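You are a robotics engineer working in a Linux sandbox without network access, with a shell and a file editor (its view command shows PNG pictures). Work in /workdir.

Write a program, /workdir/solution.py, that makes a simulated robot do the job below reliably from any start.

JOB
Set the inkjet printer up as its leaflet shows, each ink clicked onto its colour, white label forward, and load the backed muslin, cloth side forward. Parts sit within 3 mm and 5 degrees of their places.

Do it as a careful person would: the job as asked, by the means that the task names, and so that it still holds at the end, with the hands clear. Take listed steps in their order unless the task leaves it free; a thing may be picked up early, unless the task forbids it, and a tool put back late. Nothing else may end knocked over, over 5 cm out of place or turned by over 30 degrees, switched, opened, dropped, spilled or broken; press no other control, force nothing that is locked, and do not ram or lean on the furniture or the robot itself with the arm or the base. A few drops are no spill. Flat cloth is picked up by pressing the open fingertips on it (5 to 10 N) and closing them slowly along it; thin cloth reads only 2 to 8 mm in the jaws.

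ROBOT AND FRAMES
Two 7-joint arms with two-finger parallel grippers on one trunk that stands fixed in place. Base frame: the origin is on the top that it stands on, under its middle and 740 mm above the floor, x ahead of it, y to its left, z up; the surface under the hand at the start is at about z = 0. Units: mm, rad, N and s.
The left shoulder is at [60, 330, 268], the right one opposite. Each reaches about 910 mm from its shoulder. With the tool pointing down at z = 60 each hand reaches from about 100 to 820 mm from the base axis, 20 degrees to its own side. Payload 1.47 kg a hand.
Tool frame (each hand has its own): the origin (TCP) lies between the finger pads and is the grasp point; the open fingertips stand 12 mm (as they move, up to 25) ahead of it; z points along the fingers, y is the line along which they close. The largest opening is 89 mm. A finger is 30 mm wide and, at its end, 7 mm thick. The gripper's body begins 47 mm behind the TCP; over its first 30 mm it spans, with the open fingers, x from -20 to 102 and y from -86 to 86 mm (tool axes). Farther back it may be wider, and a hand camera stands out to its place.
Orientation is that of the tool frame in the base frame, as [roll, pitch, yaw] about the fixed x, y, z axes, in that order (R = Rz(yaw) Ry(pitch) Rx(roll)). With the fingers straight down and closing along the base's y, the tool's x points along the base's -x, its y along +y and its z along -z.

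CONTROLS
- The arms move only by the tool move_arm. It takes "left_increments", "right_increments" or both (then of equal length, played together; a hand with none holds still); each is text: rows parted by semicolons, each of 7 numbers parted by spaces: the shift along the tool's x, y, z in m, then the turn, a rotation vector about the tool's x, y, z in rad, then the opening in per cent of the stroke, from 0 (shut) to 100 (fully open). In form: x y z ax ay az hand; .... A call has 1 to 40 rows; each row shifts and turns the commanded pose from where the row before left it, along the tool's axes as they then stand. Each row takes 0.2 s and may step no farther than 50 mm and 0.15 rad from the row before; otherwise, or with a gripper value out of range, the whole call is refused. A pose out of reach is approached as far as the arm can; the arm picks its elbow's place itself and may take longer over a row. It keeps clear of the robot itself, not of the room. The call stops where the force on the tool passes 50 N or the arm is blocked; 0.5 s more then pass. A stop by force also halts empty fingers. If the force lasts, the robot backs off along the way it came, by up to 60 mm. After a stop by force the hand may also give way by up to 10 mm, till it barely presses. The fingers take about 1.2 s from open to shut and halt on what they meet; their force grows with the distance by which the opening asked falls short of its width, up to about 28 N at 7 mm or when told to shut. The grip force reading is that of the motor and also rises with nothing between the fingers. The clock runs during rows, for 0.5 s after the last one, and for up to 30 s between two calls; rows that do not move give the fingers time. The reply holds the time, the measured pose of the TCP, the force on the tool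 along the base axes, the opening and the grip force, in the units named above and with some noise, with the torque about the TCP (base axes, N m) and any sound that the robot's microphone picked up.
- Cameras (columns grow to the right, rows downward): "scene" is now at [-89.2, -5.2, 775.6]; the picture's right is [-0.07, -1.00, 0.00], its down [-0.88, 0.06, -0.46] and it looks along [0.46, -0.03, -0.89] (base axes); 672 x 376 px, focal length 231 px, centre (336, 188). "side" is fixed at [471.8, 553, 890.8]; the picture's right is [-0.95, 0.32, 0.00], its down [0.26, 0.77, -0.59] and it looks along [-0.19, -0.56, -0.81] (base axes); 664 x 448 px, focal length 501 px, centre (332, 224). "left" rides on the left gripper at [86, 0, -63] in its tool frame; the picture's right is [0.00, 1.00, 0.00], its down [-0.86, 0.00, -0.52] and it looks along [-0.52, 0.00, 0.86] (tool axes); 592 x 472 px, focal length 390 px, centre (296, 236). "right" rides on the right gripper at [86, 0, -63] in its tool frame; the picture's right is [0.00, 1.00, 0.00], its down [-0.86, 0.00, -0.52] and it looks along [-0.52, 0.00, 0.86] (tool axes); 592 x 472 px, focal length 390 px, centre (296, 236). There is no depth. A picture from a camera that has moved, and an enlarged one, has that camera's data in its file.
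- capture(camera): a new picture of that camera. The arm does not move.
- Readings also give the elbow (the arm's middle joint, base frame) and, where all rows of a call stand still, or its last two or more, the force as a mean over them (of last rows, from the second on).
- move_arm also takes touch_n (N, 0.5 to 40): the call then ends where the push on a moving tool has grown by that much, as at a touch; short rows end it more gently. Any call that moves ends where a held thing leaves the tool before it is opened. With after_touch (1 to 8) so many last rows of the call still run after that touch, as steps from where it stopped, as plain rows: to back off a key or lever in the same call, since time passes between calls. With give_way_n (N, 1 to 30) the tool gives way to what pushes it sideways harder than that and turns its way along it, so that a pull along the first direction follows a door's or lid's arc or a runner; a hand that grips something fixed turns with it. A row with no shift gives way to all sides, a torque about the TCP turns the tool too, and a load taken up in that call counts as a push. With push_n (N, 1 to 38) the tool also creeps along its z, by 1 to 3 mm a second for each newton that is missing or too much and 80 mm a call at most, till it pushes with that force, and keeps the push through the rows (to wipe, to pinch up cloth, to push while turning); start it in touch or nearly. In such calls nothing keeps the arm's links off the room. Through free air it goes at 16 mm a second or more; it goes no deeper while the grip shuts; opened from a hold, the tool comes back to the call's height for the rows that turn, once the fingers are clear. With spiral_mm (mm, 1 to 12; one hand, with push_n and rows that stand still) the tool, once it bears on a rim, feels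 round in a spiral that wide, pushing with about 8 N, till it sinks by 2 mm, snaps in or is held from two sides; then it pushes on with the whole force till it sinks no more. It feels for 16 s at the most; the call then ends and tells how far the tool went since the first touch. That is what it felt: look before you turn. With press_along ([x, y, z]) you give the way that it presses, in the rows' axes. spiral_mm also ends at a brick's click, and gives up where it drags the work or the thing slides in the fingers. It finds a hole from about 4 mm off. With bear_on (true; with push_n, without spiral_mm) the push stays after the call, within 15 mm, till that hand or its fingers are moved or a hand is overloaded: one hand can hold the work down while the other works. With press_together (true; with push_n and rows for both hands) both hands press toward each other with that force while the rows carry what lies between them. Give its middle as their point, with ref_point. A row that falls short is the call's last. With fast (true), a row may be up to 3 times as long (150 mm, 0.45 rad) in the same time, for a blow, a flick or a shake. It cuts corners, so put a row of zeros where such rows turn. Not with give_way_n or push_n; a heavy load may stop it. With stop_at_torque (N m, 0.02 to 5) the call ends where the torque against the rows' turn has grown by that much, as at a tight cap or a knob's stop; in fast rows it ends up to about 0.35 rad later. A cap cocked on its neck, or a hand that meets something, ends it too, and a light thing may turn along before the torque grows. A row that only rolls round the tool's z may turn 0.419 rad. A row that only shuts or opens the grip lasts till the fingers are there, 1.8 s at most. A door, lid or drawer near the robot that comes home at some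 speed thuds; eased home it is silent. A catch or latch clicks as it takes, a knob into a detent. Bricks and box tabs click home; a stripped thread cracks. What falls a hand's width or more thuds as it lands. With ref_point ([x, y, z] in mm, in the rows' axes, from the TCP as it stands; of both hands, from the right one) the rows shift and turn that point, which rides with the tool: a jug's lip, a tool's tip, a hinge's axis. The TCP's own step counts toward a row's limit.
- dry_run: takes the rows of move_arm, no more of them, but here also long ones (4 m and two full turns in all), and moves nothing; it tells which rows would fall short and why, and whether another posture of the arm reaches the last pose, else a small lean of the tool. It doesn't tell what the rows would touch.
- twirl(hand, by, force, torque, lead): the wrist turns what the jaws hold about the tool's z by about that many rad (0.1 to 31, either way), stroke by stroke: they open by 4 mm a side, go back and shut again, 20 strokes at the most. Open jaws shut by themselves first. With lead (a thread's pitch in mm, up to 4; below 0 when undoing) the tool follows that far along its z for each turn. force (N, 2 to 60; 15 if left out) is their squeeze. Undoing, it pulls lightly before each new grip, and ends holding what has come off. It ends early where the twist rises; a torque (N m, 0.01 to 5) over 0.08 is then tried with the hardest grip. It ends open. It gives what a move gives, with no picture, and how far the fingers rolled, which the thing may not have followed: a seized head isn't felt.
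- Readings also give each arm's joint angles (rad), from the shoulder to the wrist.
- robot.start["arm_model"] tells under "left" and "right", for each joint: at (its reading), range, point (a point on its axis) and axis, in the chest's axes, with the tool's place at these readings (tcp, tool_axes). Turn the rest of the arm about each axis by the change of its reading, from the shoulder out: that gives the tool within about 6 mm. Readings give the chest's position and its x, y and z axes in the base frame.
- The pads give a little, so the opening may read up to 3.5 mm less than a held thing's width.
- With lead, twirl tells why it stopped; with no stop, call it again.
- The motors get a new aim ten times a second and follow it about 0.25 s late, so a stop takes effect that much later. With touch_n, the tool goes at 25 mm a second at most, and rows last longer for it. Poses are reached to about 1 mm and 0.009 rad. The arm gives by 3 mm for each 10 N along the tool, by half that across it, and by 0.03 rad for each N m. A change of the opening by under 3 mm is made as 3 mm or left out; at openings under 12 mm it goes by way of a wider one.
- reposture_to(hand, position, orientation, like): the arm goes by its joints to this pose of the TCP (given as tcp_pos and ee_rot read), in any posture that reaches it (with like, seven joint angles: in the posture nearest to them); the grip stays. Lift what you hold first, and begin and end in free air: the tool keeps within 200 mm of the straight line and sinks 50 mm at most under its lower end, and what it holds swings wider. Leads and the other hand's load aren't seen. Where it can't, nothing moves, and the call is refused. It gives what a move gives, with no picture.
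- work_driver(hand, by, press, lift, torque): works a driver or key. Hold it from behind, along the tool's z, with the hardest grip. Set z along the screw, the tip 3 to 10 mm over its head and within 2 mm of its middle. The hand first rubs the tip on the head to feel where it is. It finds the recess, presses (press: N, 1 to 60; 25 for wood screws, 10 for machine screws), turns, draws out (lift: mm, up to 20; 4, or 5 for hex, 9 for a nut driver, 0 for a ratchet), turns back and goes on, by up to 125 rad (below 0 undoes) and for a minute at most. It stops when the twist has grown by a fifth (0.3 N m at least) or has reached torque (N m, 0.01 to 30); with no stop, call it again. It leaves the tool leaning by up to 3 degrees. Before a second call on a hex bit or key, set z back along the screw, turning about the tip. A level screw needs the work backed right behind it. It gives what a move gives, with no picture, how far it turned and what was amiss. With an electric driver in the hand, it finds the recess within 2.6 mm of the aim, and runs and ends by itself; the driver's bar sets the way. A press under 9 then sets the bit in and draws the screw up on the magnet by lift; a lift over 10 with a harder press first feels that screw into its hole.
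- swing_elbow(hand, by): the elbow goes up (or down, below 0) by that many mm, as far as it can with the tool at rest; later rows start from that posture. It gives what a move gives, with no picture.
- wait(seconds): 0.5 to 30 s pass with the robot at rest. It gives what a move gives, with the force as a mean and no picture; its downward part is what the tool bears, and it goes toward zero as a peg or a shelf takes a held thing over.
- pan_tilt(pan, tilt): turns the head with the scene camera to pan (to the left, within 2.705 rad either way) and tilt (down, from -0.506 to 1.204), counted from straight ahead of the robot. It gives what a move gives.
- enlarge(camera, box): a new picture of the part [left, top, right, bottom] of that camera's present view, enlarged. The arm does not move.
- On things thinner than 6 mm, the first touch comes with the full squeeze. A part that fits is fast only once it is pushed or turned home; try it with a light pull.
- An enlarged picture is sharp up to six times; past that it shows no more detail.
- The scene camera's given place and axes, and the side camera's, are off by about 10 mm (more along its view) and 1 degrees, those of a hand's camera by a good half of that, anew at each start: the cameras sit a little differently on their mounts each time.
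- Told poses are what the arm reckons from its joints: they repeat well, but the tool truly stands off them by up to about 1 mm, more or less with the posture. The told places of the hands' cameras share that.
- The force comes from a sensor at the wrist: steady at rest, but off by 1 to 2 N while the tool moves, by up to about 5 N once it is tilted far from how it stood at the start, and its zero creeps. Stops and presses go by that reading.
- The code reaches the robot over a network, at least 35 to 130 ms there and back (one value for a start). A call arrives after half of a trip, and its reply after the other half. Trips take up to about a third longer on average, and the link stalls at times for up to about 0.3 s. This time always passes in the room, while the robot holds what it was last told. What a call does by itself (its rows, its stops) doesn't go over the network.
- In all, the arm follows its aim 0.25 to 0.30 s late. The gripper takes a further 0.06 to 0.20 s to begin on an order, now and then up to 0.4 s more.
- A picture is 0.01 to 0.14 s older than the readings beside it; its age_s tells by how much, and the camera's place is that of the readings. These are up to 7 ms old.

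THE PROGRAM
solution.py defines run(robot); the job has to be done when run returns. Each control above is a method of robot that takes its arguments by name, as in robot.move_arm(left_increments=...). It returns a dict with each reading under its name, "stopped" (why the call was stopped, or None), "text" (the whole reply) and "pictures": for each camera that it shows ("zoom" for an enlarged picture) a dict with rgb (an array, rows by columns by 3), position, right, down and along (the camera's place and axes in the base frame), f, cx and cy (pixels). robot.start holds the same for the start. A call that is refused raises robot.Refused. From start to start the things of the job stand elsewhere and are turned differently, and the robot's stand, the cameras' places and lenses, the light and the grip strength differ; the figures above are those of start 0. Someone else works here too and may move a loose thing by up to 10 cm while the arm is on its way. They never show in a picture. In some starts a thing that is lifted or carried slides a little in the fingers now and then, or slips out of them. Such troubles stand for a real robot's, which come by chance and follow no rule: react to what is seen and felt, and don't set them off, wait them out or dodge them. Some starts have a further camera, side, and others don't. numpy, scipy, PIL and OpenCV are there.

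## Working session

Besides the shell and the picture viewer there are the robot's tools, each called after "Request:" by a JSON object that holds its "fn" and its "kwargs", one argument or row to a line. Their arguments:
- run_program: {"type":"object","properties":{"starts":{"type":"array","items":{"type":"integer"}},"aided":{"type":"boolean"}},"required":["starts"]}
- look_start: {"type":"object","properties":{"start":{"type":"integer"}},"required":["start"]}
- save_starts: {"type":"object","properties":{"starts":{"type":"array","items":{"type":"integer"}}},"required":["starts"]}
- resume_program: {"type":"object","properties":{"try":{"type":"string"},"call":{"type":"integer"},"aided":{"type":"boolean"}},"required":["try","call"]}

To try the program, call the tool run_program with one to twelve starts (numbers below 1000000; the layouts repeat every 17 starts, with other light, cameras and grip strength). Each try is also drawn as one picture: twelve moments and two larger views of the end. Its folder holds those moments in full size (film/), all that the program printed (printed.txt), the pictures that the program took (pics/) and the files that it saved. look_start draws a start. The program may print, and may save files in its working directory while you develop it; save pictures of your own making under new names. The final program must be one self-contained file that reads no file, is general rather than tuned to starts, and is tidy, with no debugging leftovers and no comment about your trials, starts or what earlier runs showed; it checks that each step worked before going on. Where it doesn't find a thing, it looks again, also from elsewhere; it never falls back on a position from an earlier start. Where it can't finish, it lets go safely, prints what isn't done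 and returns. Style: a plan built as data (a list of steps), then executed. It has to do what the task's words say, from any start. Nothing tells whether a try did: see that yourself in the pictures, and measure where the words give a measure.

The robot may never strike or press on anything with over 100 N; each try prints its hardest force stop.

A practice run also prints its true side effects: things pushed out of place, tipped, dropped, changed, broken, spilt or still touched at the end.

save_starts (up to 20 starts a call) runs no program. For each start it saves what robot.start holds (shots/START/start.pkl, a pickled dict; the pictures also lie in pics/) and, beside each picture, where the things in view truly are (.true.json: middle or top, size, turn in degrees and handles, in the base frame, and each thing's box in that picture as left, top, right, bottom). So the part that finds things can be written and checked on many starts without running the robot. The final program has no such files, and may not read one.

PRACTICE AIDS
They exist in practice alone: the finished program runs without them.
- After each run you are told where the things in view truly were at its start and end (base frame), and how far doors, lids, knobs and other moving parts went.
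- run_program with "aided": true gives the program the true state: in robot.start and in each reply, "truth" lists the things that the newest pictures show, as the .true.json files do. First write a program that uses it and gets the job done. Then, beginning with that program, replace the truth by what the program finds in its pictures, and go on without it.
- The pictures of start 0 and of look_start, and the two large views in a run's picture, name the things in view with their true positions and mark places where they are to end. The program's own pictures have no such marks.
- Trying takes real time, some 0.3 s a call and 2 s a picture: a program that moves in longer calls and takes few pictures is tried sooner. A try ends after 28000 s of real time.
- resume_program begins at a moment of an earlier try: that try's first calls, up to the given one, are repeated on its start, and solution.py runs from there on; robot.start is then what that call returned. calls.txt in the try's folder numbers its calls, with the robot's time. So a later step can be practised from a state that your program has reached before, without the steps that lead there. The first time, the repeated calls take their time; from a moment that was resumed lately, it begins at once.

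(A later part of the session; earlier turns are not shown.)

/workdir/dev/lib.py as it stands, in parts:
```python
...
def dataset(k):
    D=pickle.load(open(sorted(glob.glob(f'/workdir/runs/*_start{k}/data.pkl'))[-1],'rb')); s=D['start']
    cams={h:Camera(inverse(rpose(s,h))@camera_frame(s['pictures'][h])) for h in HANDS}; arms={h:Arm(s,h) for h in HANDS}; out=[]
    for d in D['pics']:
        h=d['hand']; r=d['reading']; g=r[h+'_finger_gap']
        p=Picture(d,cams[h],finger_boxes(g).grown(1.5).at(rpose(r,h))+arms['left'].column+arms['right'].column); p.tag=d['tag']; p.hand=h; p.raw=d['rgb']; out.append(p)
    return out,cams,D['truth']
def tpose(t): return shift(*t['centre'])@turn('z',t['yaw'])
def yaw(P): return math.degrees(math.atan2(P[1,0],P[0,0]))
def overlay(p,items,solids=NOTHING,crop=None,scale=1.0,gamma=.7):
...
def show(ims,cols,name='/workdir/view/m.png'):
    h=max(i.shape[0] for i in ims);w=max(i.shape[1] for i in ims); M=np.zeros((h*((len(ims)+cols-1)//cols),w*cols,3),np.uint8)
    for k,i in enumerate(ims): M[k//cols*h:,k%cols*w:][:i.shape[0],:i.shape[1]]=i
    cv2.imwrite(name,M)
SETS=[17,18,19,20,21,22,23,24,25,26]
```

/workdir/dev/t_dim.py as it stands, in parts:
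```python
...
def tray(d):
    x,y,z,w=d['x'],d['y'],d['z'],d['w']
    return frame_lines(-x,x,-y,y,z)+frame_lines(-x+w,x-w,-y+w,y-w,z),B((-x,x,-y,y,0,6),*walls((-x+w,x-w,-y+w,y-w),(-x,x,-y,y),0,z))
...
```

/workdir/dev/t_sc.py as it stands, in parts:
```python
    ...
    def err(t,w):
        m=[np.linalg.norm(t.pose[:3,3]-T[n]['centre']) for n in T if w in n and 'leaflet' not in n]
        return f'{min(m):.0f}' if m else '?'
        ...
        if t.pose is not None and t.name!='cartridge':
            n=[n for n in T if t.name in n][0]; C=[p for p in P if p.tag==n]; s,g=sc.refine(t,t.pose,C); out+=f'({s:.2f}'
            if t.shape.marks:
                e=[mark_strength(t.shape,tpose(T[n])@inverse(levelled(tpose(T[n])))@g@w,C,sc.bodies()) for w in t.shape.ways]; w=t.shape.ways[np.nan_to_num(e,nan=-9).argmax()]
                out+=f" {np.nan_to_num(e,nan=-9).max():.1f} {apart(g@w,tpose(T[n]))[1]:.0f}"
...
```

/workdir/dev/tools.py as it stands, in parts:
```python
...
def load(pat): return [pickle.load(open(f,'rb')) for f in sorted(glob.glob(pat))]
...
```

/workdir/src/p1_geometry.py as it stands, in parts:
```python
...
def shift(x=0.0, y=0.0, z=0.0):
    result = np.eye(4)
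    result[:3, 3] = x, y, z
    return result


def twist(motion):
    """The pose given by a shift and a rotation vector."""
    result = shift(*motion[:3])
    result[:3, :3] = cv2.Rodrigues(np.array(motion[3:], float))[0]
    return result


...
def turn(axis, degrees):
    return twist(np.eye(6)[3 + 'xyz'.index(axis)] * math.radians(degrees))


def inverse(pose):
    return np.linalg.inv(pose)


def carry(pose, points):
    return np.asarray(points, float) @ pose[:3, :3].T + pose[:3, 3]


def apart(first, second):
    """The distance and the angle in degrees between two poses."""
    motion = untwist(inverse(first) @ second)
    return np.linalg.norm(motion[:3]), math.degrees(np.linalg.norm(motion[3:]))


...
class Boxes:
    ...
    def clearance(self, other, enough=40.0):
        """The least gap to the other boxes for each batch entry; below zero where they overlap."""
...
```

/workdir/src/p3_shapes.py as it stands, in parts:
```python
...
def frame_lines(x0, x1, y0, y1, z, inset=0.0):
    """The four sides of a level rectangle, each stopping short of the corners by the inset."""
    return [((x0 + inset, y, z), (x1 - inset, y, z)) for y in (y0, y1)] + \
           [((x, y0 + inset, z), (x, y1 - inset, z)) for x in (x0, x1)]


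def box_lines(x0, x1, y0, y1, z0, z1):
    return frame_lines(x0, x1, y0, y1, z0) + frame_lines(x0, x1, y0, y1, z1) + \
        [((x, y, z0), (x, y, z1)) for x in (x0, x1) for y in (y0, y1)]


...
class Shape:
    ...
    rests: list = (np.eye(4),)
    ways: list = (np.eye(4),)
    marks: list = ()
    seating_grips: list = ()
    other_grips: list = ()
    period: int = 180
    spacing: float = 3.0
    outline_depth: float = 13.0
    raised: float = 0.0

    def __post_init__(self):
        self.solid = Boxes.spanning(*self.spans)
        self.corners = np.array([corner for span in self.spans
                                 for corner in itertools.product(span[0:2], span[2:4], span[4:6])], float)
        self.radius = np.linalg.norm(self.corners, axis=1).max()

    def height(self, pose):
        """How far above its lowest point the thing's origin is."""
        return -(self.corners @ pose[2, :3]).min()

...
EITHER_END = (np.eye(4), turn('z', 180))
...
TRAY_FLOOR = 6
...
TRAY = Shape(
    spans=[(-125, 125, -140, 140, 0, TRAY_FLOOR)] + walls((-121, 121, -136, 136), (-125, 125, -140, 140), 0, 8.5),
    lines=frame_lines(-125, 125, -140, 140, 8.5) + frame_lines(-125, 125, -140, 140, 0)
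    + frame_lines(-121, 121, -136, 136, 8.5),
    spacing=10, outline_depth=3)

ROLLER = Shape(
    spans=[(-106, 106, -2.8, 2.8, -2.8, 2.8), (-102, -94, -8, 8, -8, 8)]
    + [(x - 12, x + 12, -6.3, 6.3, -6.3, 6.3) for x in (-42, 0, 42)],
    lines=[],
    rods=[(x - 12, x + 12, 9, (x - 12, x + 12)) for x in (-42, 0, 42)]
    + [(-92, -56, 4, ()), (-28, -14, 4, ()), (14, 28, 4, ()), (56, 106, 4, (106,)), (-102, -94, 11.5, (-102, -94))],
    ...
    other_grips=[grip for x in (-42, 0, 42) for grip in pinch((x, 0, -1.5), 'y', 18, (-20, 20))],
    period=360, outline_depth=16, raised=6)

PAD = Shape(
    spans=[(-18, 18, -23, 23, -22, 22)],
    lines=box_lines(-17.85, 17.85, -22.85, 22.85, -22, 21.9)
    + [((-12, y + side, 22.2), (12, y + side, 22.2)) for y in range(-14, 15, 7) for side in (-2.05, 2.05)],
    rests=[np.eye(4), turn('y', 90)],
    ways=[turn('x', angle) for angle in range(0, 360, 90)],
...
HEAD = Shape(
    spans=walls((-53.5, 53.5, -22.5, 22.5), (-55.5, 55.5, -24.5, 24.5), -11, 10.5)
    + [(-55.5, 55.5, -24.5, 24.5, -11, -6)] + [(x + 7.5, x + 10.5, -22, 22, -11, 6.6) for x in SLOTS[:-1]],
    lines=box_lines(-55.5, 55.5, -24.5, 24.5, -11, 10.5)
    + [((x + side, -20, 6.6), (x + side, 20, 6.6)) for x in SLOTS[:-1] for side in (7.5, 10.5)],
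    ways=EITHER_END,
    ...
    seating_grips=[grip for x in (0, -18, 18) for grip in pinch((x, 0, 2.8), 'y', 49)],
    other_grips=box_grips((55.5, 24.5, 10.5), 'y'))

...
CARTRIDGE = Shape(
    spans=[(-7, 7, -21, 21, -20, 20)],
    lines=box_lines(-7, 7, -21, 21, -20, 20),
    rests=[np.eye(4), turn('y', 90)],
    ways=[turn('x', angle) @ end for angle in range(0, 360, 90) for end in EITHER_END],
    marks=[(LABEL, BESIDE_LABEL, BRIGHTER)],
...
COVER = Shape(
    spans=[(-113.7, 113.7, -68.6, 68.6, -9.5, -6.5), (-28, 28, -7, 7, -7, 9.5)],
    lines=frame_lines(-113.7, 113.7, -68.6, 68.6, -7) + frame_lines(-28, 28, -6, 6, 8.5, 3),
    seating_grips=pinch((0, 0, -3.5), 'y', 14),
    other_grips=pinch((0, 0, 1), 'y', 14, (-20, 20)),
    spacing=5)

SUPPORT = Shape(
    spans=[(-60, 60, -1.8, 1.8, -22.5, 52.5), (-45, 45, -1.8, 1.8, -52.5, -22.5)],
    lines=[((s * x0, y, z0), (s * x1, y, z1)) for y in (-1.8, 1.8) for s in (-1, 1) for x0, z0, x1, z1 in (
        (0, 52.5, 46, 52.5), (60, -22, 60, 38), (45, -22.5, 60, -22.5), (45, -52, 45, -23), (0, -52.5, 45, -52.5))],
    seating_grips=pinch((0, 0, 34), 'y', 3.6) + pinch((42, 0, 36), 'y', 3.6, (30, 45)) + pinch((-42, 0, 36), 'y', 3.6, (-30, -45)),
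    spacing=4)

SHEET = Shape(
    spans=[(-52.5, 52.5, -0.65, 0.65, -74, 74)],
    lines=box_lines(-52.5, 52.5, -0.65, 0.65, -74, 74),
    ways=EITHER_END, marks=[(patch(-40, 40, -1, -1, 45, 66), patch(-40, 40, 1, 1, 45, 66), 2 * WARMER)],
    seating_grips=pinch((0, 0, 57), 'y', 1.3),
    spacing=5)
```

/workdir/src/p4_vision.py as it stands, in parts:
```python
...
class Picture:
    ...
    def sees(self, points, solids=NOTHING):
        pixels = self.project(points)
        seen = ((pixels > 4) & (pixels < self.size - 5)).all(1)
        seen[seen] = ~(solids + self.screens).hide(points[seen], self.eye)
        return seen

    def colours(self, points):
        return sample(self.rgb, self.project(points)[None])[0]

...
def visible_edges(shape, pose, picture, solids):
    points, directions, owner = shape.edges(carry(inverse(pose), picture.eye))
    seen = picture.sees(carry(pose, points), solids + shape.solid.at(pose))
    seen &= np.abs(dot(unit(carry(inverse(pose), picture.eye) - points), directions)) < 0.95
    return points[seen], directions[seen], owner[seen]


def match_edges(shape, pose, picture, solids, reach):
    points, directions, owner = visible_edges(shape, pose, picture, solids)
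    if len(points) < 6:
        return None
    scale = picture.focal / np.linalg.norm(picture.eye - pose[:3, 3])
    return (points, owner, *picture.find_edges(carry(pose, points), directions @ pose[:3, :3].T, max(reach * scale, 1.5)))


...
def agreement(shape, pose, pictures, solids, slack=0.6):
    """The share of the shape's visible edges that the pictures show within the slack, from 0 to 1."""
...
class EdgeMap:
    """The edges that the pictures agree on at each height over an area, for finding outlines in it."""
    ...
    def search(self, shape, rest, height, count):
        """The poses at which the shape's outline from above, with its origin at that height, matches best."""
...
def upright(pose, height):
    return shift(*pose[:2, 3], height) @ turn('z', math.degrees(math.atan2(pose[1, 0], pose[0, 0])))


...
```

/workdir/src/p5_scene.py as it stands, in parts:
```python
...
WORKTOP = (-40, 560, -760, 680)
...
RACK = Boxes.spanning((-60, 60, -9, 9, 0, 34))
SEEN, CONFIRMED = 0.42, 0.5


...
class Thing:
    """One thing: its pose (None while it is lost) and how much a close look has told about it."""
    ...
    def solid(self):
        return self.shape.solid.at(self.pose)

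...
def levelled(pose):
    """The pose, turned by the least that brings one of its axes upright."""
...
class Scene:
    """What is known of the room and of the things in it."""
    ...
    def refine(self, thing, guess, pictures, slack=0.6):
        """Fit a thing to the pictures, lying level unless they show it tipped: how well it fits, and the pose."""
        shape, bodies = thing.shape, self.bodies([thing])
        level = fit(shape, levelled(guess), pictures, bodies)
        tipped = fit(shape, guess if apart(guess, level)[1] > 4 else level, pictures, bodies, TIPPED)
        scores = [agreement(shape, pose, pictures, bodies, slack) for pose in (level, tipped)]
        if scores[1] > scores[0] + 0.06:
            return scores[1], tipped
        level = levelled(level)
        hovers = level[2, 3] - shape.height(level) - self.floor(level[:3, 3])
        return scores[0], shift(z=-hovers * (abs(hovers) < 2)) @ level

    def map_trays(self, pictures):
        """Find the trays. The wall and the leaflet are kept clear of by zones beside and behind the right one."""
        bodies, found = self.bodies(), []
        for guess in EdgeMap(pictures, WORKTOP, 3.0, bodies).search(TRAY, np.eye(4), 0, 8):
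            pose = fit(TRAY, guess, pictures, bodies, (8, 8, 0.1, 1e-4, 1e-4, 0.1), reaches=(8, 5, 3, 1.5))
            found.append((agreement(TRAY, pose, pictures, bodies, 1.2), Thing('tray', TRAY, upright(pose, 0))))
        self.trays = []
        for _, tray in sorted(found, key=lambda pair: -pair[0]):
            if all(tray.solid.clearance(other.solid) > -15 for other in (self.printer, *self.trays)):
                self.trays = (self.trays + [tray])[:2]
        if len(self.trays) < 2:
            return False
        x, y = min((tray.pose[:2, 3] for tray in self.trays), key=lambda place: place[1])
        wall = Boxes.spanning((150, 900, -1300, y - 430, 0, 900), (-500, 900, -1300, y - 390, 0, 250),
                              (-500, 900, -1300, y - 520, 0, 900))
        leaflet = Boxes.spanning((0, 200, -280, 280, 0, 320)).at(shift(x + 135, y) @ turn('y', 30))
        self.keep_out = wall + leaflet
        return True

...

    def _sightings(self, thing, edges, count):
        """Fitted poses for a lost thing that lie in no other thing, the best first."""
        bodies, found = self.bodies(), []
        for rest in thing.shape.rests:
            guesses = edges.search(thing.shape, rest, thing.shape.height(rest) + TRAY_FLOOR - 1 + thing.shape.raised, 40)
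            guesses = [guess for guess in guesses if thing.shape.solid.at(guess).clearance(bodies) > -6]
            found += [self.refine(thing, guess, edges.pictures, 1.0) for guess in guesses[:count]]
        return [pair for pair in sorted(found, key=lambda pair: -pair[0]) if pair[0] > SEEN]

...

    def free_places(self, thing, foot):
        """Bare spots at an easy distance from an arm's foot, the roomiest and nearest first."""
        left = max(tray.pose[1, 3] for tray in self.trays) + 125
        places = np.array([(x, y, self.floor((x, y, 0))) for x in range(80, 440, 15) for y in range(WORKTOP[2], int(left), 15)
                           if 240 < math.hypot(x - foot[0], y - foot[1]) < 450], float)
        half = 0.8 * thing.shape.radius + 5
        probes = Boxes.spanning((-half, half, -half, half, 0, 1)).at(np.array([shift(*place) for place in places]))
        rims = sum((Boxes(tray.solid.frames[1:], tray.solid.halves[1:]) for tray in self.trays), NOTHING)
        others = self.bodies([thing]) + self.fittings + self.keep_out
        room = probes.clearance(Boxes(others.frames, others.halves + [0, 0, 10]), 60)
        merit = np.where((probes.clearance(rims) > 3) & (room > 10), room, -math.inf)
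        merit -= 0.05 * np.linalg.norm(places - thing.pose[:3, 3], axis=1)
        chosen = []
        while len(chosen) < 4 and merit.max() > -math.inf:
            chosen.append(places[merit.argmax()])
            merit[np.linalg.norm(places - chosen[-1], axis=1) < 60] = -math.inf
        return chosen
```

```bash
cd /workdir && python3 - <<'E'
s=open('/workdir/src/p3_shapes.py').read()
s=s.replace("    raised: float = 0.0\n","    on_tray: tuple = ()\n    repeat: float = 0.0\n").replace("outline_depth=16, raised=6)","outline_depth=16, on_tray=(0, 105, 22), repeat=42)")
s=s.replace("""10.5), 'y'))""","""10.5), 'y'),
    repeat=18)""")
s=s.replace("""(-20, 20)),
    spacing=5)""","""(-20, 20)),
    spacing=5, on_tray=(0, -58, 15.5))""")
s=s.replace("    spacing=4)","    spacing=4, on_tray=(0, 105, 58.5))")
s=s.replace("""'y', 1.3),
    spacing=5)""","""'y', 1.3),
    spacing=5, on_tray=(0, 55, 80))""")
open('/workdir/src/p3_shapes.py','w').write(s)
s=open('/workdir/src/p5_scene.py').read()
a=s.index("    def _sightings"); b=s.index("    def free_places")
s=s[:a]+'''    def best_fit(self, thing, guess, pictures, slack=0.6):
        """Refine a guess, and also those that a shape with a repeating outline could be mistaken for."""
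        shape = thing.shape
        steps = (0, -shape.repeat, shape.repeat) if shape.repeat else (0,)
        ends = EITHER_END if shape.period > 180 else EITHER_END[:1]
        return max((self.refine(thing, guess @ shift(x) @ end, pictures, slack) for x in steps for end in ends),
                   key=lambda pair: pair[0])

    def _guesses(self, shape, edges, count):
        """Where a thing may be: first in its holder on a tray, then wherever its outline seems to be."""
        if shape.on_tray:
            yield [tray.pose @ end @ shift(*shape.on_tray) for tray in self.trays for end in EITHER_END]
        bodies, guesses = self.bodies(), []
        for rest in shape.rests:
            peaks = edges.search(shape, rest, shape.height(rest) + TRAY_FLOOR - 1, 60)
            guesses += [peak for peak in peaks if shape.solid.at(peak).clearance(bodies) > -6][:count]
        yield guesses

    def spot(self, pictures, area, refuted=()):
        """Give each lost thing the best pose that the pictures offer in an area, but none at a refuted place."""
        edges = EdgeMap(pictures, area, 1.5, self.bodies())
        for shape in (SHEET, SUPPORT, ROLLER, HEAD, PAD, COVER, CARTRIDGE):
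            lost = [thing for thing in self.things if thing.shape is shape and thing.pose is None]
            for guesses in self._guesses(shape, edges, len(lost) + 4) if lost else ():
                fits = [self.best_fit(lost[0], guess, pictures, 1.0) for guess in guesses]
                for score, pose in sorted(fits, key=lambda pair: -pair[0]):
                    fresh = all(np.linalg.norm(pose[:3, 3] - place) > 8 for place in refuted)
                    if lost and score > SEEN and fresh and shape.solid.at(pose).clearance(self.bodies()) > -3:
                        lost.pop(0).pose = pose
                        if DEBUG: SCORES.append((round(score,2),round(sorted([0]+[f[0] for f in fits if apart(f[1],pose)[0]>8])[-1],2)))
                if not lost:
                    break

'''+s[b:]
s=s.replace("SEEN, CONFIRMED = 0.42, 0.5","SEEN, CONFIRMED = 0.42, 0.5\nDEBUG, SCORES = True, []")
open('/workdir/src/p5_scene.py','w').write(s)
s=open('/workdir/dev/t_sc.py').read()
s=s.replace("np.linalg.norm(t.pose[:3,3]-T[n]['centre'])","np.linalg.norm((t.pose[:3,3]-T[n]['centre'])[:2 if w=='board' else 3])")
s=s[:s.index("    sh=[")]+"    print(out,' '.join(f'{a}/{b}' for a,b in SCORES[:6]),min(SCORES[6:])[0],f'{t2-t1:.0f}s'); SCORES.clear()\n"
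open('/workdir/dev/t_sc.py','w').write(s)
E
(python3 dev/t_sc.py 17 18 19 20 21 > /tmp/a.txt 2>&1 & python3 dev/t_sc.py 22 23 24 25 26 > /tmp/b.txt 2>&1; wait); cat /tmp/a.txt /tmp/b.txt | sed 's/ cart//g'
```

```text
17 trays 4 3 roll 5(0.49 -1.0 180) pad 2(0.94 0.5 180) head 1(0.90 1.0 0) cove 5(0.78) supp 7(0.76) musl 8(0.49 0.0 2) 1 2 2 1 1 2 0.51/0.31 0.64/0.61 0.53/0.31 0.71/0.55 0.89/0.57 0.56/0.25 0.63 8s
18 trays 3 22 roll 474(0.00 -9.0 92) pad 2(0.94 0.4 180) head 1(0.92 1.6 0) cove 553(0.00) supp 596(0.00) musl 2(0.69 0.4 1) 2 2 2 2 1 69 0.85/0.32 0.56/0.41 0.46/0.45 0.79/0.67 0.93/0.42 0.42/0.19 0.59 15s
19 trays 1 6 roll 3(0.61 -9.0 0) pad 2(0.90 0.4 180) head 3(0.83 0.9 0) cove 1(0.92) supp 5(0.78) musl 6(0.73 0.0 2) 2 2 2 1 2 2 0.57/0.34 0.78/0.56 0.57/0.38 0.71/0.65 0.9/0.53 0.69/0.48 0.72 8s
20 trays 1 3 roll 4(0.43 0.8 1) pad 1(0.83 0.5 180) head 1(0.77 1.3 0) cove 1(0.78) supp 1(0.79) musl 0(0.73 0.5 1) 0 1 1 1 1 1 0.76/0.34 0.85/0.39 0.46/0.4 0.65/0.54 0.83/0.35 0.86/0.39 0.69 9s
21 trays 5 6 roll 8(0.55 0.8 0) pad 1(0.96 0.5 180) head 18(0.74 -9.0 180) cove 5(0.93) supp 604(0.00) musl 3(0.75 0.6 2) 1 1 1 1 1 1 0.56/0.37 0.62/0.49 0.65/0.44 0.65/0.59 0.92/0.61 0.67/0.37 0.79 13s
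22 trays 5 11 roll 5(0.45 -9.0 178) pad 3(0.96 0.4 180) head 3(0.88 1.8 0) cove 7(0.74) supp 12(0.36) musl 8(0.35 0.6 1) 2 4 2 2 3 3 0.54/0.4 0.44/0.4 0.56/0.3 0.63/0.55 0.79/0.36 0.78/0.37 0.6 9s
23 trays 28 4 roll LOST pad 1(0.89 0.5 180) head 1(0.79 1.1 0) cove LOST supp 597(0.00) musl 4(0.66 -9.0 179) 1 0 0 0 0 0 0.55/0.3 0.51/0.38 0.75/0.6 0.93/0.39 0.85/0.84 0.84/0.85 0.8 13s
24 trays 2 2 roll 1(0.76 1.0 0) pad 1(0.95 0.4 180) head 1(0.93 1.0 0) cove 1(0.88) supp 2(0.76) musl 4(0.63 -0.0 180) 1 1 1 1 1 1 0.57/0.24 0.75/0.46 0.69/0.27 0.76/0.62 0.94/0.49 0.84/0.33 0.79 8s
25 trays 3 2 roll 3(0.75 1.0 1) pad 2(0.95 0.5 180) head 2(0.96 1.1 1) cove 2(0.84) supp 3(0.70) musl 3(0.60 -9.0 1) 168 2 3 2 248 2 0.7/0.31 0.76/0.45 0.62/0.36 0.71/0.62 0.72/0.66 0.76/0.41 0.52 9s
26 trays 3 0 roll 1(0.65 -0.9 180) pad 1(0.95 0.6 180) head 1(0.87 1.4 0) cove 4(0.82) supp 1(0.84) musl 16(0.55 -9.0 1) 1 1 0 0 0 1 0.6/0.23 0.91/0.38 0.69/0.42 0.69/0.61 0.86/0.37 0.82/0.31 0.62 9s
```

```bash
cd /workdir && cat > dev/t1.py <<'E'
exec(open('/workdir/dev/lib.py').read())
res=pickle.load(open('/workdir/dev/cal.pkl','rb')); ims=[]
for k,i in ((18,1),(23,0),(22,1)):
    P,cams,T=dataset(k)
    for h in HANDS: cams[h].offset=res[k,h][1]
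    V=[p for p in P if p.tag=='survey']; sc=Scene([]); sc.printer.pose=res[k,'right'][0]; sc.map_trays(V[:-2])
    B=[t for n,t in T.items() if 'board' in n]; print([(t['centre'],t['size'],t['yaw']) for t in B],[(t.pose[:2,3],yaw(t.pose)) for t in sc.trays])
    t=sc.trays[i]; b=min(B,key=lambda b:np.linalg.norm(b['centre'][:2]-t.pose[:2,3])); g=upright(tpose(b),0)
    print(agreement(TRAY,t.pose,V,sc.bodies(),1.2),agreement(TRAY,g,V,sc.bodies(),1.2))
    U=sorted(V[:-2],key=lambda p:-len(visible_edges(TRAY,g,p,sc.bodies())[0]))
    for p,q in ((U[0],g),(U[1],t.pose)): ims.append(overlay(p,[(TRAY,q)],sc.bodies(),crop=(g[:3,3],200),scale=440))
show(ims[0::2]+ims[1::2],3)
E
python3 dev/t1.py
```

```text
[([340.0, -129.0, 15.0], [250.0, 280.0, 30.0], -89.0), ([335.0, 470.0, 17.0], [250.0, 280.0, 34.0], -90.0)] [(array([ 342.78, -129.24]), 91.34731111306453), (array([ 323.36, -114.99]), 1.4432459299805342)]
0.6562277875979614 0.6926321668328103
[([285.0, 120.0, 17.0], [250.0, 280.0, 34.0], -90.0), ([285.0, -480.0, 15.0], [250.0, 280.0, 30.0], -90.0)] [(array([ 313.39, -481.44]), 89.97579176647552), (array([ 287.5 , -476.36]), 89.20192469572184)]
0.4881446611977611 0.6517554222413674
[([335.0, -230.0, 15.0], [250.0, 280.0, 30.0], -90.0), ([333.0, 362.0, 17.0], [250.0, 280.0, 34.0], -96.0)] [(array([ 339.5 , -228.45]), 90.20563493114747), (array([340.65, 369.44]), 84.33899360798046)]
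0.5477241355165181 0.5051545277843997
```

View /workdir/view/m.png

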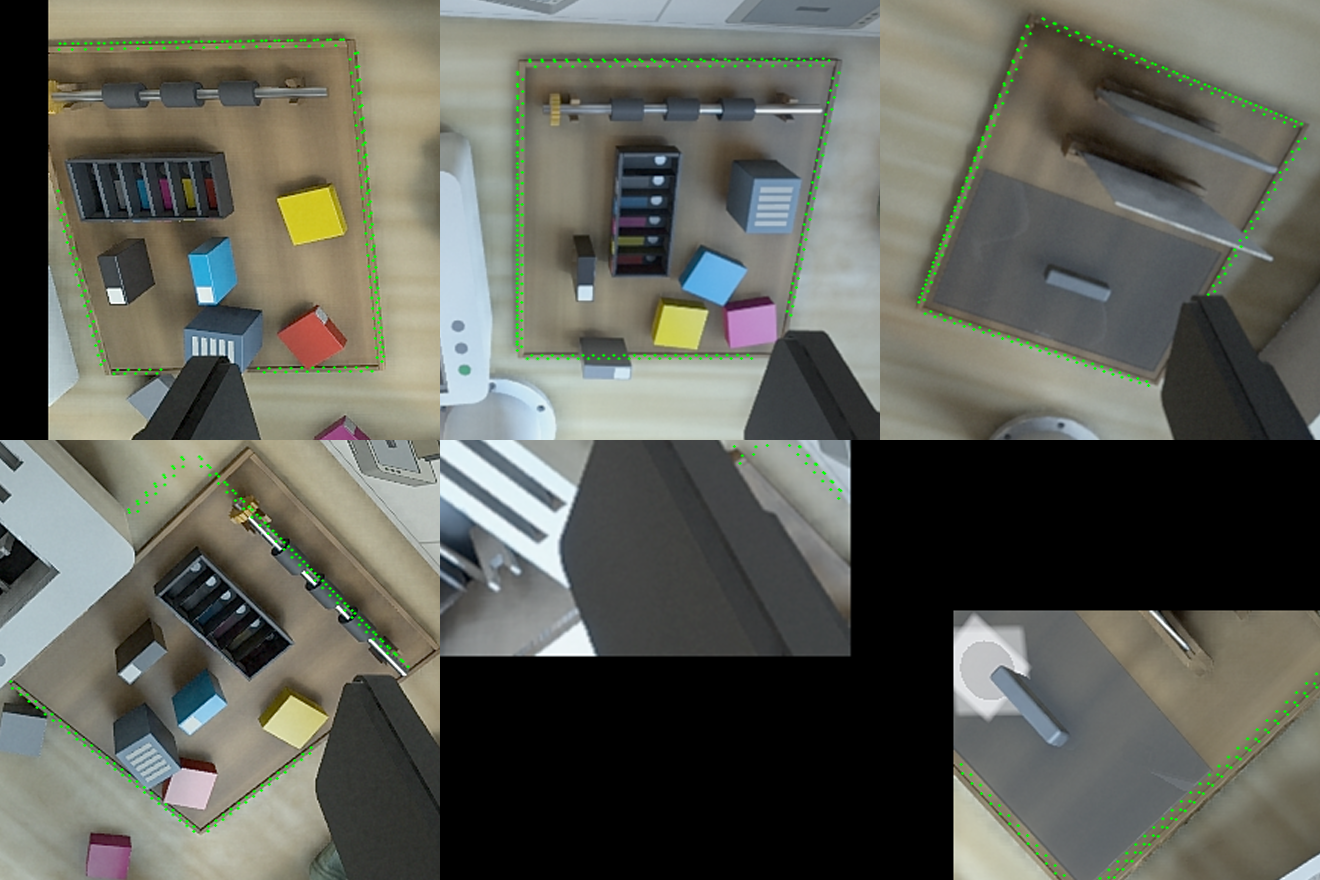

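```bash
cd /workdir && cat > dev/t1.py <<'E'
exec(open('/workdir/dev/lib.py').read())
res=pickle.load(open('/workdir/dev/cal.pkl','rb')); ims=[]
# edge strength over (outward offset, height) for the rim, from all views
offs=np.arange(-8,8.1,1); zs=np.arange(0,14.1,2); acc=np.zeros((len(zs),len(offs))); n=0
for k in (17,19,20,21,24,26):
    P,cams,T=dataset(k)
    for h in HANDS: cams[h].offset=res[k,h][1]
    S=PRINTER.solid.at(res[k,'right'][0])
    c=T['feed roller']; g=upright(tpose(c),0)@shift(0,-105)
    for p in P:
        for side in range(4):
            G=g@turn('z',90*side); H=140 if side%2==0 else 125; xs=np.linspace(-90,90,31)
            base=carry(G,np.c_[xs,np.full(31,H),np.full(31,6)]); ok=p.sees(base,S)
            if ok.sum()<12 or np.linalg.norm(p.eye-base[ok].mean(0))>400: continue
            for i,z in enumerate(zs):
                for j,o in enumerate(offs):
                    a,b=(p.colours(carry(G,np.c_[xs[ok],np.full(ok.sum(),H+o+d),np.full(ok.sum(),z)])) for d in(-.5,.5))
                    acc[i,j]+=min(np.abs(np.median(np.log(a+8)-np.log(b+8),0)).mean(),.2)
            n+=1
print(n,offs); print(np.c_[zs,(1000*acc/n)].astype(int))
E
python3 dev/t1.py
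```

```text
179 [-8. -7. -6. -5. -4. -3. -2. -1.  0.  1.  2.  3.  4.  5.  6.  7.  8.]
[[  0  27  31  39  46  61  78  77  88  85  85  83  87  82  71  57  52  47]
 [  2  26  41  51  57  74  86  99  93 101  95  89  79  71  64  55  46  38]
 [  4  33  49  66  81  94 105 108  99  96  87  73  67  62  57  48  36  29]
 [  6  43  62  92 123 128  95  79  82  85  74  57  62  52  44  37  31  25]
 [  8  78  96 113 125 124  55  36  65  87  71  42  41  44  40  37  31  24]
 [ 10  98 108 116  79  61  56  49  45  55  55  48  42  42  40  35  29  24]
 [ 12  95  80  59  60  63  49  34  29  40  50  50  45  38  38  34  30  28]
 [ 14  61  58  48  46  40  43  34  31  32  43  45  45  37  35  36  32  28]]
```

```bash
cd /workdir && cat > dev/t4.py <<'E'
exec(open('/workdir/dev/lib.py').read())
from scipy.optimize import least_squares
res=pickle.load(open('/workdir/dev/cal.pkl','rb'))
for k in SETS:
  P,cams,T=dataset(k)
  for h in HANDS:
    cams[h].offset=res[k,h][1]; G=res[k,h][0]; V=[p for p in P if p.hand==h and p.tag in('survey','printer')]; M=[]
    for p in V:
        g=fit(PRINTER,G,[p],NOTHING,(5,5,5,.01,.01,.01),reaches=(4,2.5,1.5,1)); m=match_edges(PRINTER,g,p,NOTHING,1.5)
        if m and agreement(PRINTER,g,[p],NOTHING,1)>.55: pts,_,f,n,c=m; M.append((p,pts[c>1.5],f[c>1.5],n[c>1.5]))
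    def r(x,mask):
        x=x*mask; out=[]
        for p,pts,f,n in M:
            l=carry(inverse(p.told@cams[h].offset@twist(x[:6]*[1,1,1,.003,.003,.003])),carry(G@twist([x[6],x[7],0,0,0,x[8]*.003]),pts)); u=l[:,:2]/l[:,2:]
            u=u*(1+.01*x[9]+.01*x[10]*(u**2).sum(1))[:,None]
            out.append(dot(p.focal*u+p.middle+x[11:13]-f,n))
        return np.concatenate(out)
    s=f'{k} {h[0]} n{len(M)} f{V[0].focal:.0f}'
    for mask in([0,0,0,0],[1,1,0,0],[1,1,1,1]):
        mask=np.r_[np.ones(9),mask]; o=least_squares(r,np.zeros(13),args=(mask,),loss='cauchy',f_scale=.5); s+=f' | {o.cost/len(o.fun)*1000:.0f} {o.x[9:][mask[9:]>0]} dz {o.x[2]:.1f}'
    print(s)
E
python3 dev/t4.py| sed 's/  */ /g'
```

```text
17 r n6 f390 | 71 [] dz 0.1 | 71 [-0.3 0.04] dz 0.9 | 70 [ 0.06 0.03 -0.94 1.18] dz -0.2
17 l n6 f390 | 61 [] dz 0.0 | 60 [0.12 0.48] dz -0.6 | 59 [ 0.08 0.28 -1.22 -0.33] dz -0.4
18 r n5 f390 | 38 [] dz 0.0 | 37 [-1. 0.01] dz 3.2 | 36 [-1.5 0.18 0.28 -1.82] dz 4.8
18 l n7 f390 | 36 [] dz -0.0 | 36 [-0.04 0.09] dz 0.1 | 36 [ 0.25 0.09 -0.05 0.9 ] dz -0.9
19 r n6 f390 | 69 [] dz 0.0 | 69 [-0.16 -0.56] dz 0.8 | 68 [-0.89 -0.38 -0.16 -2.45] dz 3.1
19 l n6 f390 | 47 [] dz 0.0 | 46 [-0.05 0.67] dz -0.2 | 46 [0.12 0.72 0.8 0.31] dz -0.8
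20 r n5 f390 | 61 [] dz 0.1 | 61 [0.09 0.17] dz -0.3 | 60 [-0.12 0.35 -0.52 -0.81] dz 0.3
20 l n7 f390 | 63 [] dz 0.1 | 59 [1.02 0.1 ] dz -3.2 | 59 [1.48 0.1 0.44 1.39] dz -4.8
21 r n6 f390 | 38 [] dz 0.0 | 38 [-0.17 0.02] dz 0.6 | 38 [-0.51 0.07 0.17 -1.17] dz 1.6
21 l n6 f390 | 28 [] dz 0.1 | 28 [-0.18 0.28] dz 0.5 | 28 [-0.28 0.31 -0.04 -0.47] dz 0.8
22 r n7 f390 | 35 [] dz 0.1 | 34 [-0.3 0.06] dz 1.0 | 34 [-0.32 0.04 0.21 -0.02] dz 1.1
22 l n7 f390 | 56 [] dz 0.0 | 56 [ 0.24 -0.13] dz -0.7 | 54 [ 0.03 0.18 1.68 -1.3 ] dz -0.1
23 r n6 f390 | 59 [] dz 0.2 | 59 [-0.05 -0.16] dz 0.4 | 58 [-0.37 -0.08 -0.88 -0.98] dz 1.4
23 l n5 f390 | 58 [] dz -0.4 | 57 [-1.02 -0.1 ] dz 2.9 | 56 [-1.01 0.02 1.38 -0.61] dz 2.8
24 r n5 f390 | 56 [] dz 0.0 | 55 [0.09 0.77] dz -0.7 | 55 [-0.03 0.99 -0.9 -0.66] dz -0.4
24 l n7 f390 | 80 [] dz 0.0 | 78 [-0.55 -0.2 ] dz 1.9 | 78 [-0.65 -0.15 0.41 -0.24] dz 2.2
25 r n6 f390 | 43 [] dz -0.2 | 43 [-0.43 0.12] dz 1.1 | 40 [-1.16 -0.07 2.13 -2.26] dz 3.7
25 l n7 f390 | 62 [] dz 0.1 | 62 [-0.27 0.43] dz 0.8 | 62 [-0.31 0.61 0.83 -0.09] dz 0.9
26 r n6 f390 | 56 [] dz 0.3 | 55 [-0.75 0.42] dz 2.5 | 55 [-1.03 0.6 0.09 -1.09] dz 3.4
26 l n7 f390 | 43 [] dz -0.2 | 42 [-0.28 -0.06] dz 0.8 | 42 [-0.66 0.03 0.26 -1.46] dz 2.0
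```

```bash
cd /workdir && python3 - <<'E'
s=open('/workdir/src/p3_shapes.py').read()
s=s.replace("    repeat: float = 0.0\n","    mistakes: list = (np.eye(4),)\n")
s=s.replace(", repeat=42)",",\n    mistakes=[shift(x) @ end for x in (0, -42, 42) for end in EITHER_END])").replace("    repeat=18)","    mistakes=[shift(x) for x in (0, -18, 18)])")
s=s.replace("""    lines=frame_lines(-125, 125, -140, 140, 8.5) + frame_lines(-125, 125, -140, 140, 0)
    + frame_lines(-121, 121, -136, 136, 8.5),
    spacing=10, outline_depth=3)""","""    lines=frame_lines(-125.3, 125.3, -140.3, 140.3, 8.5) + frame_lines(-125.3, 125.3, -140.3, 140.3, 0)
    + frame_lines(-120.7, 120.7, -135.7, 135.7, 8.5),
    spacing=12, outline_depth=3, mistakes=[shift(x, y) for x in (0, -5, 5) for y in (0, -5, 5)])""")
s=s.replace("(0, 52.5, 46, 52.5), (60, -22, 60, 38), (45, -22.5, 60, -22.5), (45, -52, 45, -23), (0, -52.5, 45, -52.5))],","(0, 52.5, 46, 52.5), (60, -22, 60, 38), (47, 52, 59.5, 40))],").replace(", (47, 52, 59.5, 40))],",")],")
s=s.replace("    lines=box_lines(-52.5, 52.5, -0.65, 0.65, -74, 74),","    lines=[((-52.5, 0, 74), (52.5, 0, 74))] + [((x, 0, -44), (x, 0, 74)) for x in (-52.5, 52.5)],")
s=s.replace("spans=[(-52.5, 52.5, -0.65, 0.65, -74, 74)]","spans=[(-52.5, 52.5, -0.65, 0.65, -74, 74)]")
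open('/workdir/src/p3_shapes.py','w').write(s)
s=open('/workdir/src/p5_scene.py').read()
a=s.index("        shape = thing.shape\n        steps"); b=s.index("    def _guesses")
s=s[:a]+'''        fits = [self.refine(thing, guess @ mistake, pictures, slack) for mistake in thing.shape.mistakes]
        return max(fits, key=lambda pair: pair[0])

'''+s[b:]
a=s.index("        bodies, found = self.bodies(), []\n        for guess in EdgeMap"); b=s.index("        if len(self.trays) < 2")
s=s[:a]+'''        bodies, found, self.trays = self.bodies(), [], []
        guesses = EdgeMap(pictures, WORKTOP, 3.0, bodies).search(TRAY, np.eye(4), 0, 7)
        for guess, mistake in itertools.product(guesses, TRAY.mistakes):
            pose = fit(TRAY, guess @ mistake, pictures, bodies, (8, 8, 0.1, 1e-4, 1e-4, 0.1), reaches=(3, 2, 1.5))
            found.append((agreement(TRAY, pose, pictures, bodies, 1.0), upright(pose, 0)))
        for score, pose in sorted(found, key=lambda pair: -pair[0]):
            if score > SEEN and all(apart(pose, other.pose)[0] > 200 for other in (self.printer, *self.trays)):
                self.trays = (self.trays + [Thing('tray', TRAY, pose)])[:2]
'''+s[b:]
s=s.replace("level = fit(shape, levelled(guess), pictures, bodies)","level = fit(shape, levelled(guess), pictures, bodies, reaches=(7, 5, 3, 1.5, 1))")
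open('/workdir/src/p5_scene.py','w').write(s)
s=open('/workdir/dev/t_sc.py').read()
s=s.replace("sc.map_trays(V[:-2])","sc.map_trays(V[:-2]+[p for p in P if p.tag=='printer'])").replace("s,g=sc.refine(t,t.pose,C); out+=f'({s:.2f}'","s,g=sc.best_fit(t,t.pose,C); out+=f'({s:.2f} {np.linalg.norm(g[:3,3]-T[n][\"centre\"]):.0f}'").replace("tpose(T[n])@inverse(levelled(tpose(T[n])))@g@w","g@w").replace("{t2-t1:.0f}s","{t1-t0:.0f}+{t2-t1:.0f}s").replace("' '.join(f'{a}/{b}' for a,b in SCORES[:6]),","")
open('/workdir/dev/t_sc.py','w').write(s)
E
cat > dev/both.sh <<'E'
(python3 $1 17 18 19 20 21 > /tmp/a.txt 2>&1 & python3 $1 22 23 24 25 26 > /tmp/b.txt 2>&1; wait); cat /tmp/a.txt /tmp/b.txt | sed 's/ cart//g'
E
sh dev/both.sh dev/t_sc.py
```

```text
17 trays 2 1 roll 1(0.62 1 1.0 1) pad 2(0.94 2 0.5 180) head 1(0.90 1 1.0 0) cove 1(0.89 1) supp 7(0.82 1) musl 9(0.76 3 0.0 0) 1 2 2 1 1 2 0.64 4+9s
18 trays 2 0 roll 1(0.77 1 1.2 0) pad 2(0.94 1 0.4 180) head 1(0.93 1 1.5 1) cove 2(0.88 1) supp 3(0.90 2) musl 1(0.81 1 0.4 1) 2 2 2 2 1 1 0.82 4+10s
19 trays 1 1 roll 2(0.64 1 0.9 0) pad 2(0.90 1 0.4 180) head 3(0.83 1 0.9 0) cove 1(0.92 2) supp 8(0.84 2) musl 4(0.75 2 0.4 1) 2 2 2 1 2 2 0.72 4+9s
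20 trays 0 1 roll 1(0.64 0 0.8 0) pad 1(0.83 1 0.5 180) head 1(0.78 1 1.3 0) cove 1(0.78 1) supp 1(0.87 1) musl 1(0.82 1 0.5 1) 0 1 1 1 1 1 0.7 5+10s
21 trays 0 5 roll 0(0.71 1 1.0 0) pad 1(0.96 1 0.5 180) head 1(0.93 1 1.3 0) cove 3(0.94 2) supp 6(0.91 2) musl 7(0.84 3 0.6 1) 1 1 1 1 1 1 0.79 4+9s
22 trays 1 8 roll 2(0.71 3 0.9 0) pad 3(0.96 1 0.4 180) head 3(0.88 1 1.8 0) cove 7(0.74 7) supp 2(0.88 2) musl 4(0.83 2 0.6 1) 2 4 2 2 3 436 0.65 5+10s
23 trays 4 3 roll 3(0.68 0 0.9 0) pad 1(0.89 0 0.5 180) head 1(0.79 1 1.1 0) cove 2(0.81 1) supp 13(0.83 1) musl 3(0.90 3 -9.0 2) 1 0 0 0 0 0 0.8 4+8s
24 trays 1 2 roll 1(0.76 1 1.0 0) pad 1(0.95 0 0.4 180) head 1(0.93 1 1.0 0) cove 1(0.87 1) supp 2(0.87 1) musl 4(0.74 2 0.0 0) 1 1 1 1 1 1 0.79 5+10s
25 trays 2 2 roll 3(0.73 2 1.0 0) pad 2(0.95 1 0.5 180) head 2(0.96 1 1.1 1) cove 2(0.84 3) supp 3(0.74 4) musl 3(0.78 2 0.5 2) 6 4 3 168 1 196 0.54 4+9s
26 trays 0 3 roll 1(0.69 1 1.1 0) pad 1(0.95 1 0.6 180) head 1(0.87 1 1.4 0) cove 1(0.91 1) supp 1(0.84 1) musl 3(0.78 1 0.7 1) 1 1 0 0 0 1 0.67 5+10s
```

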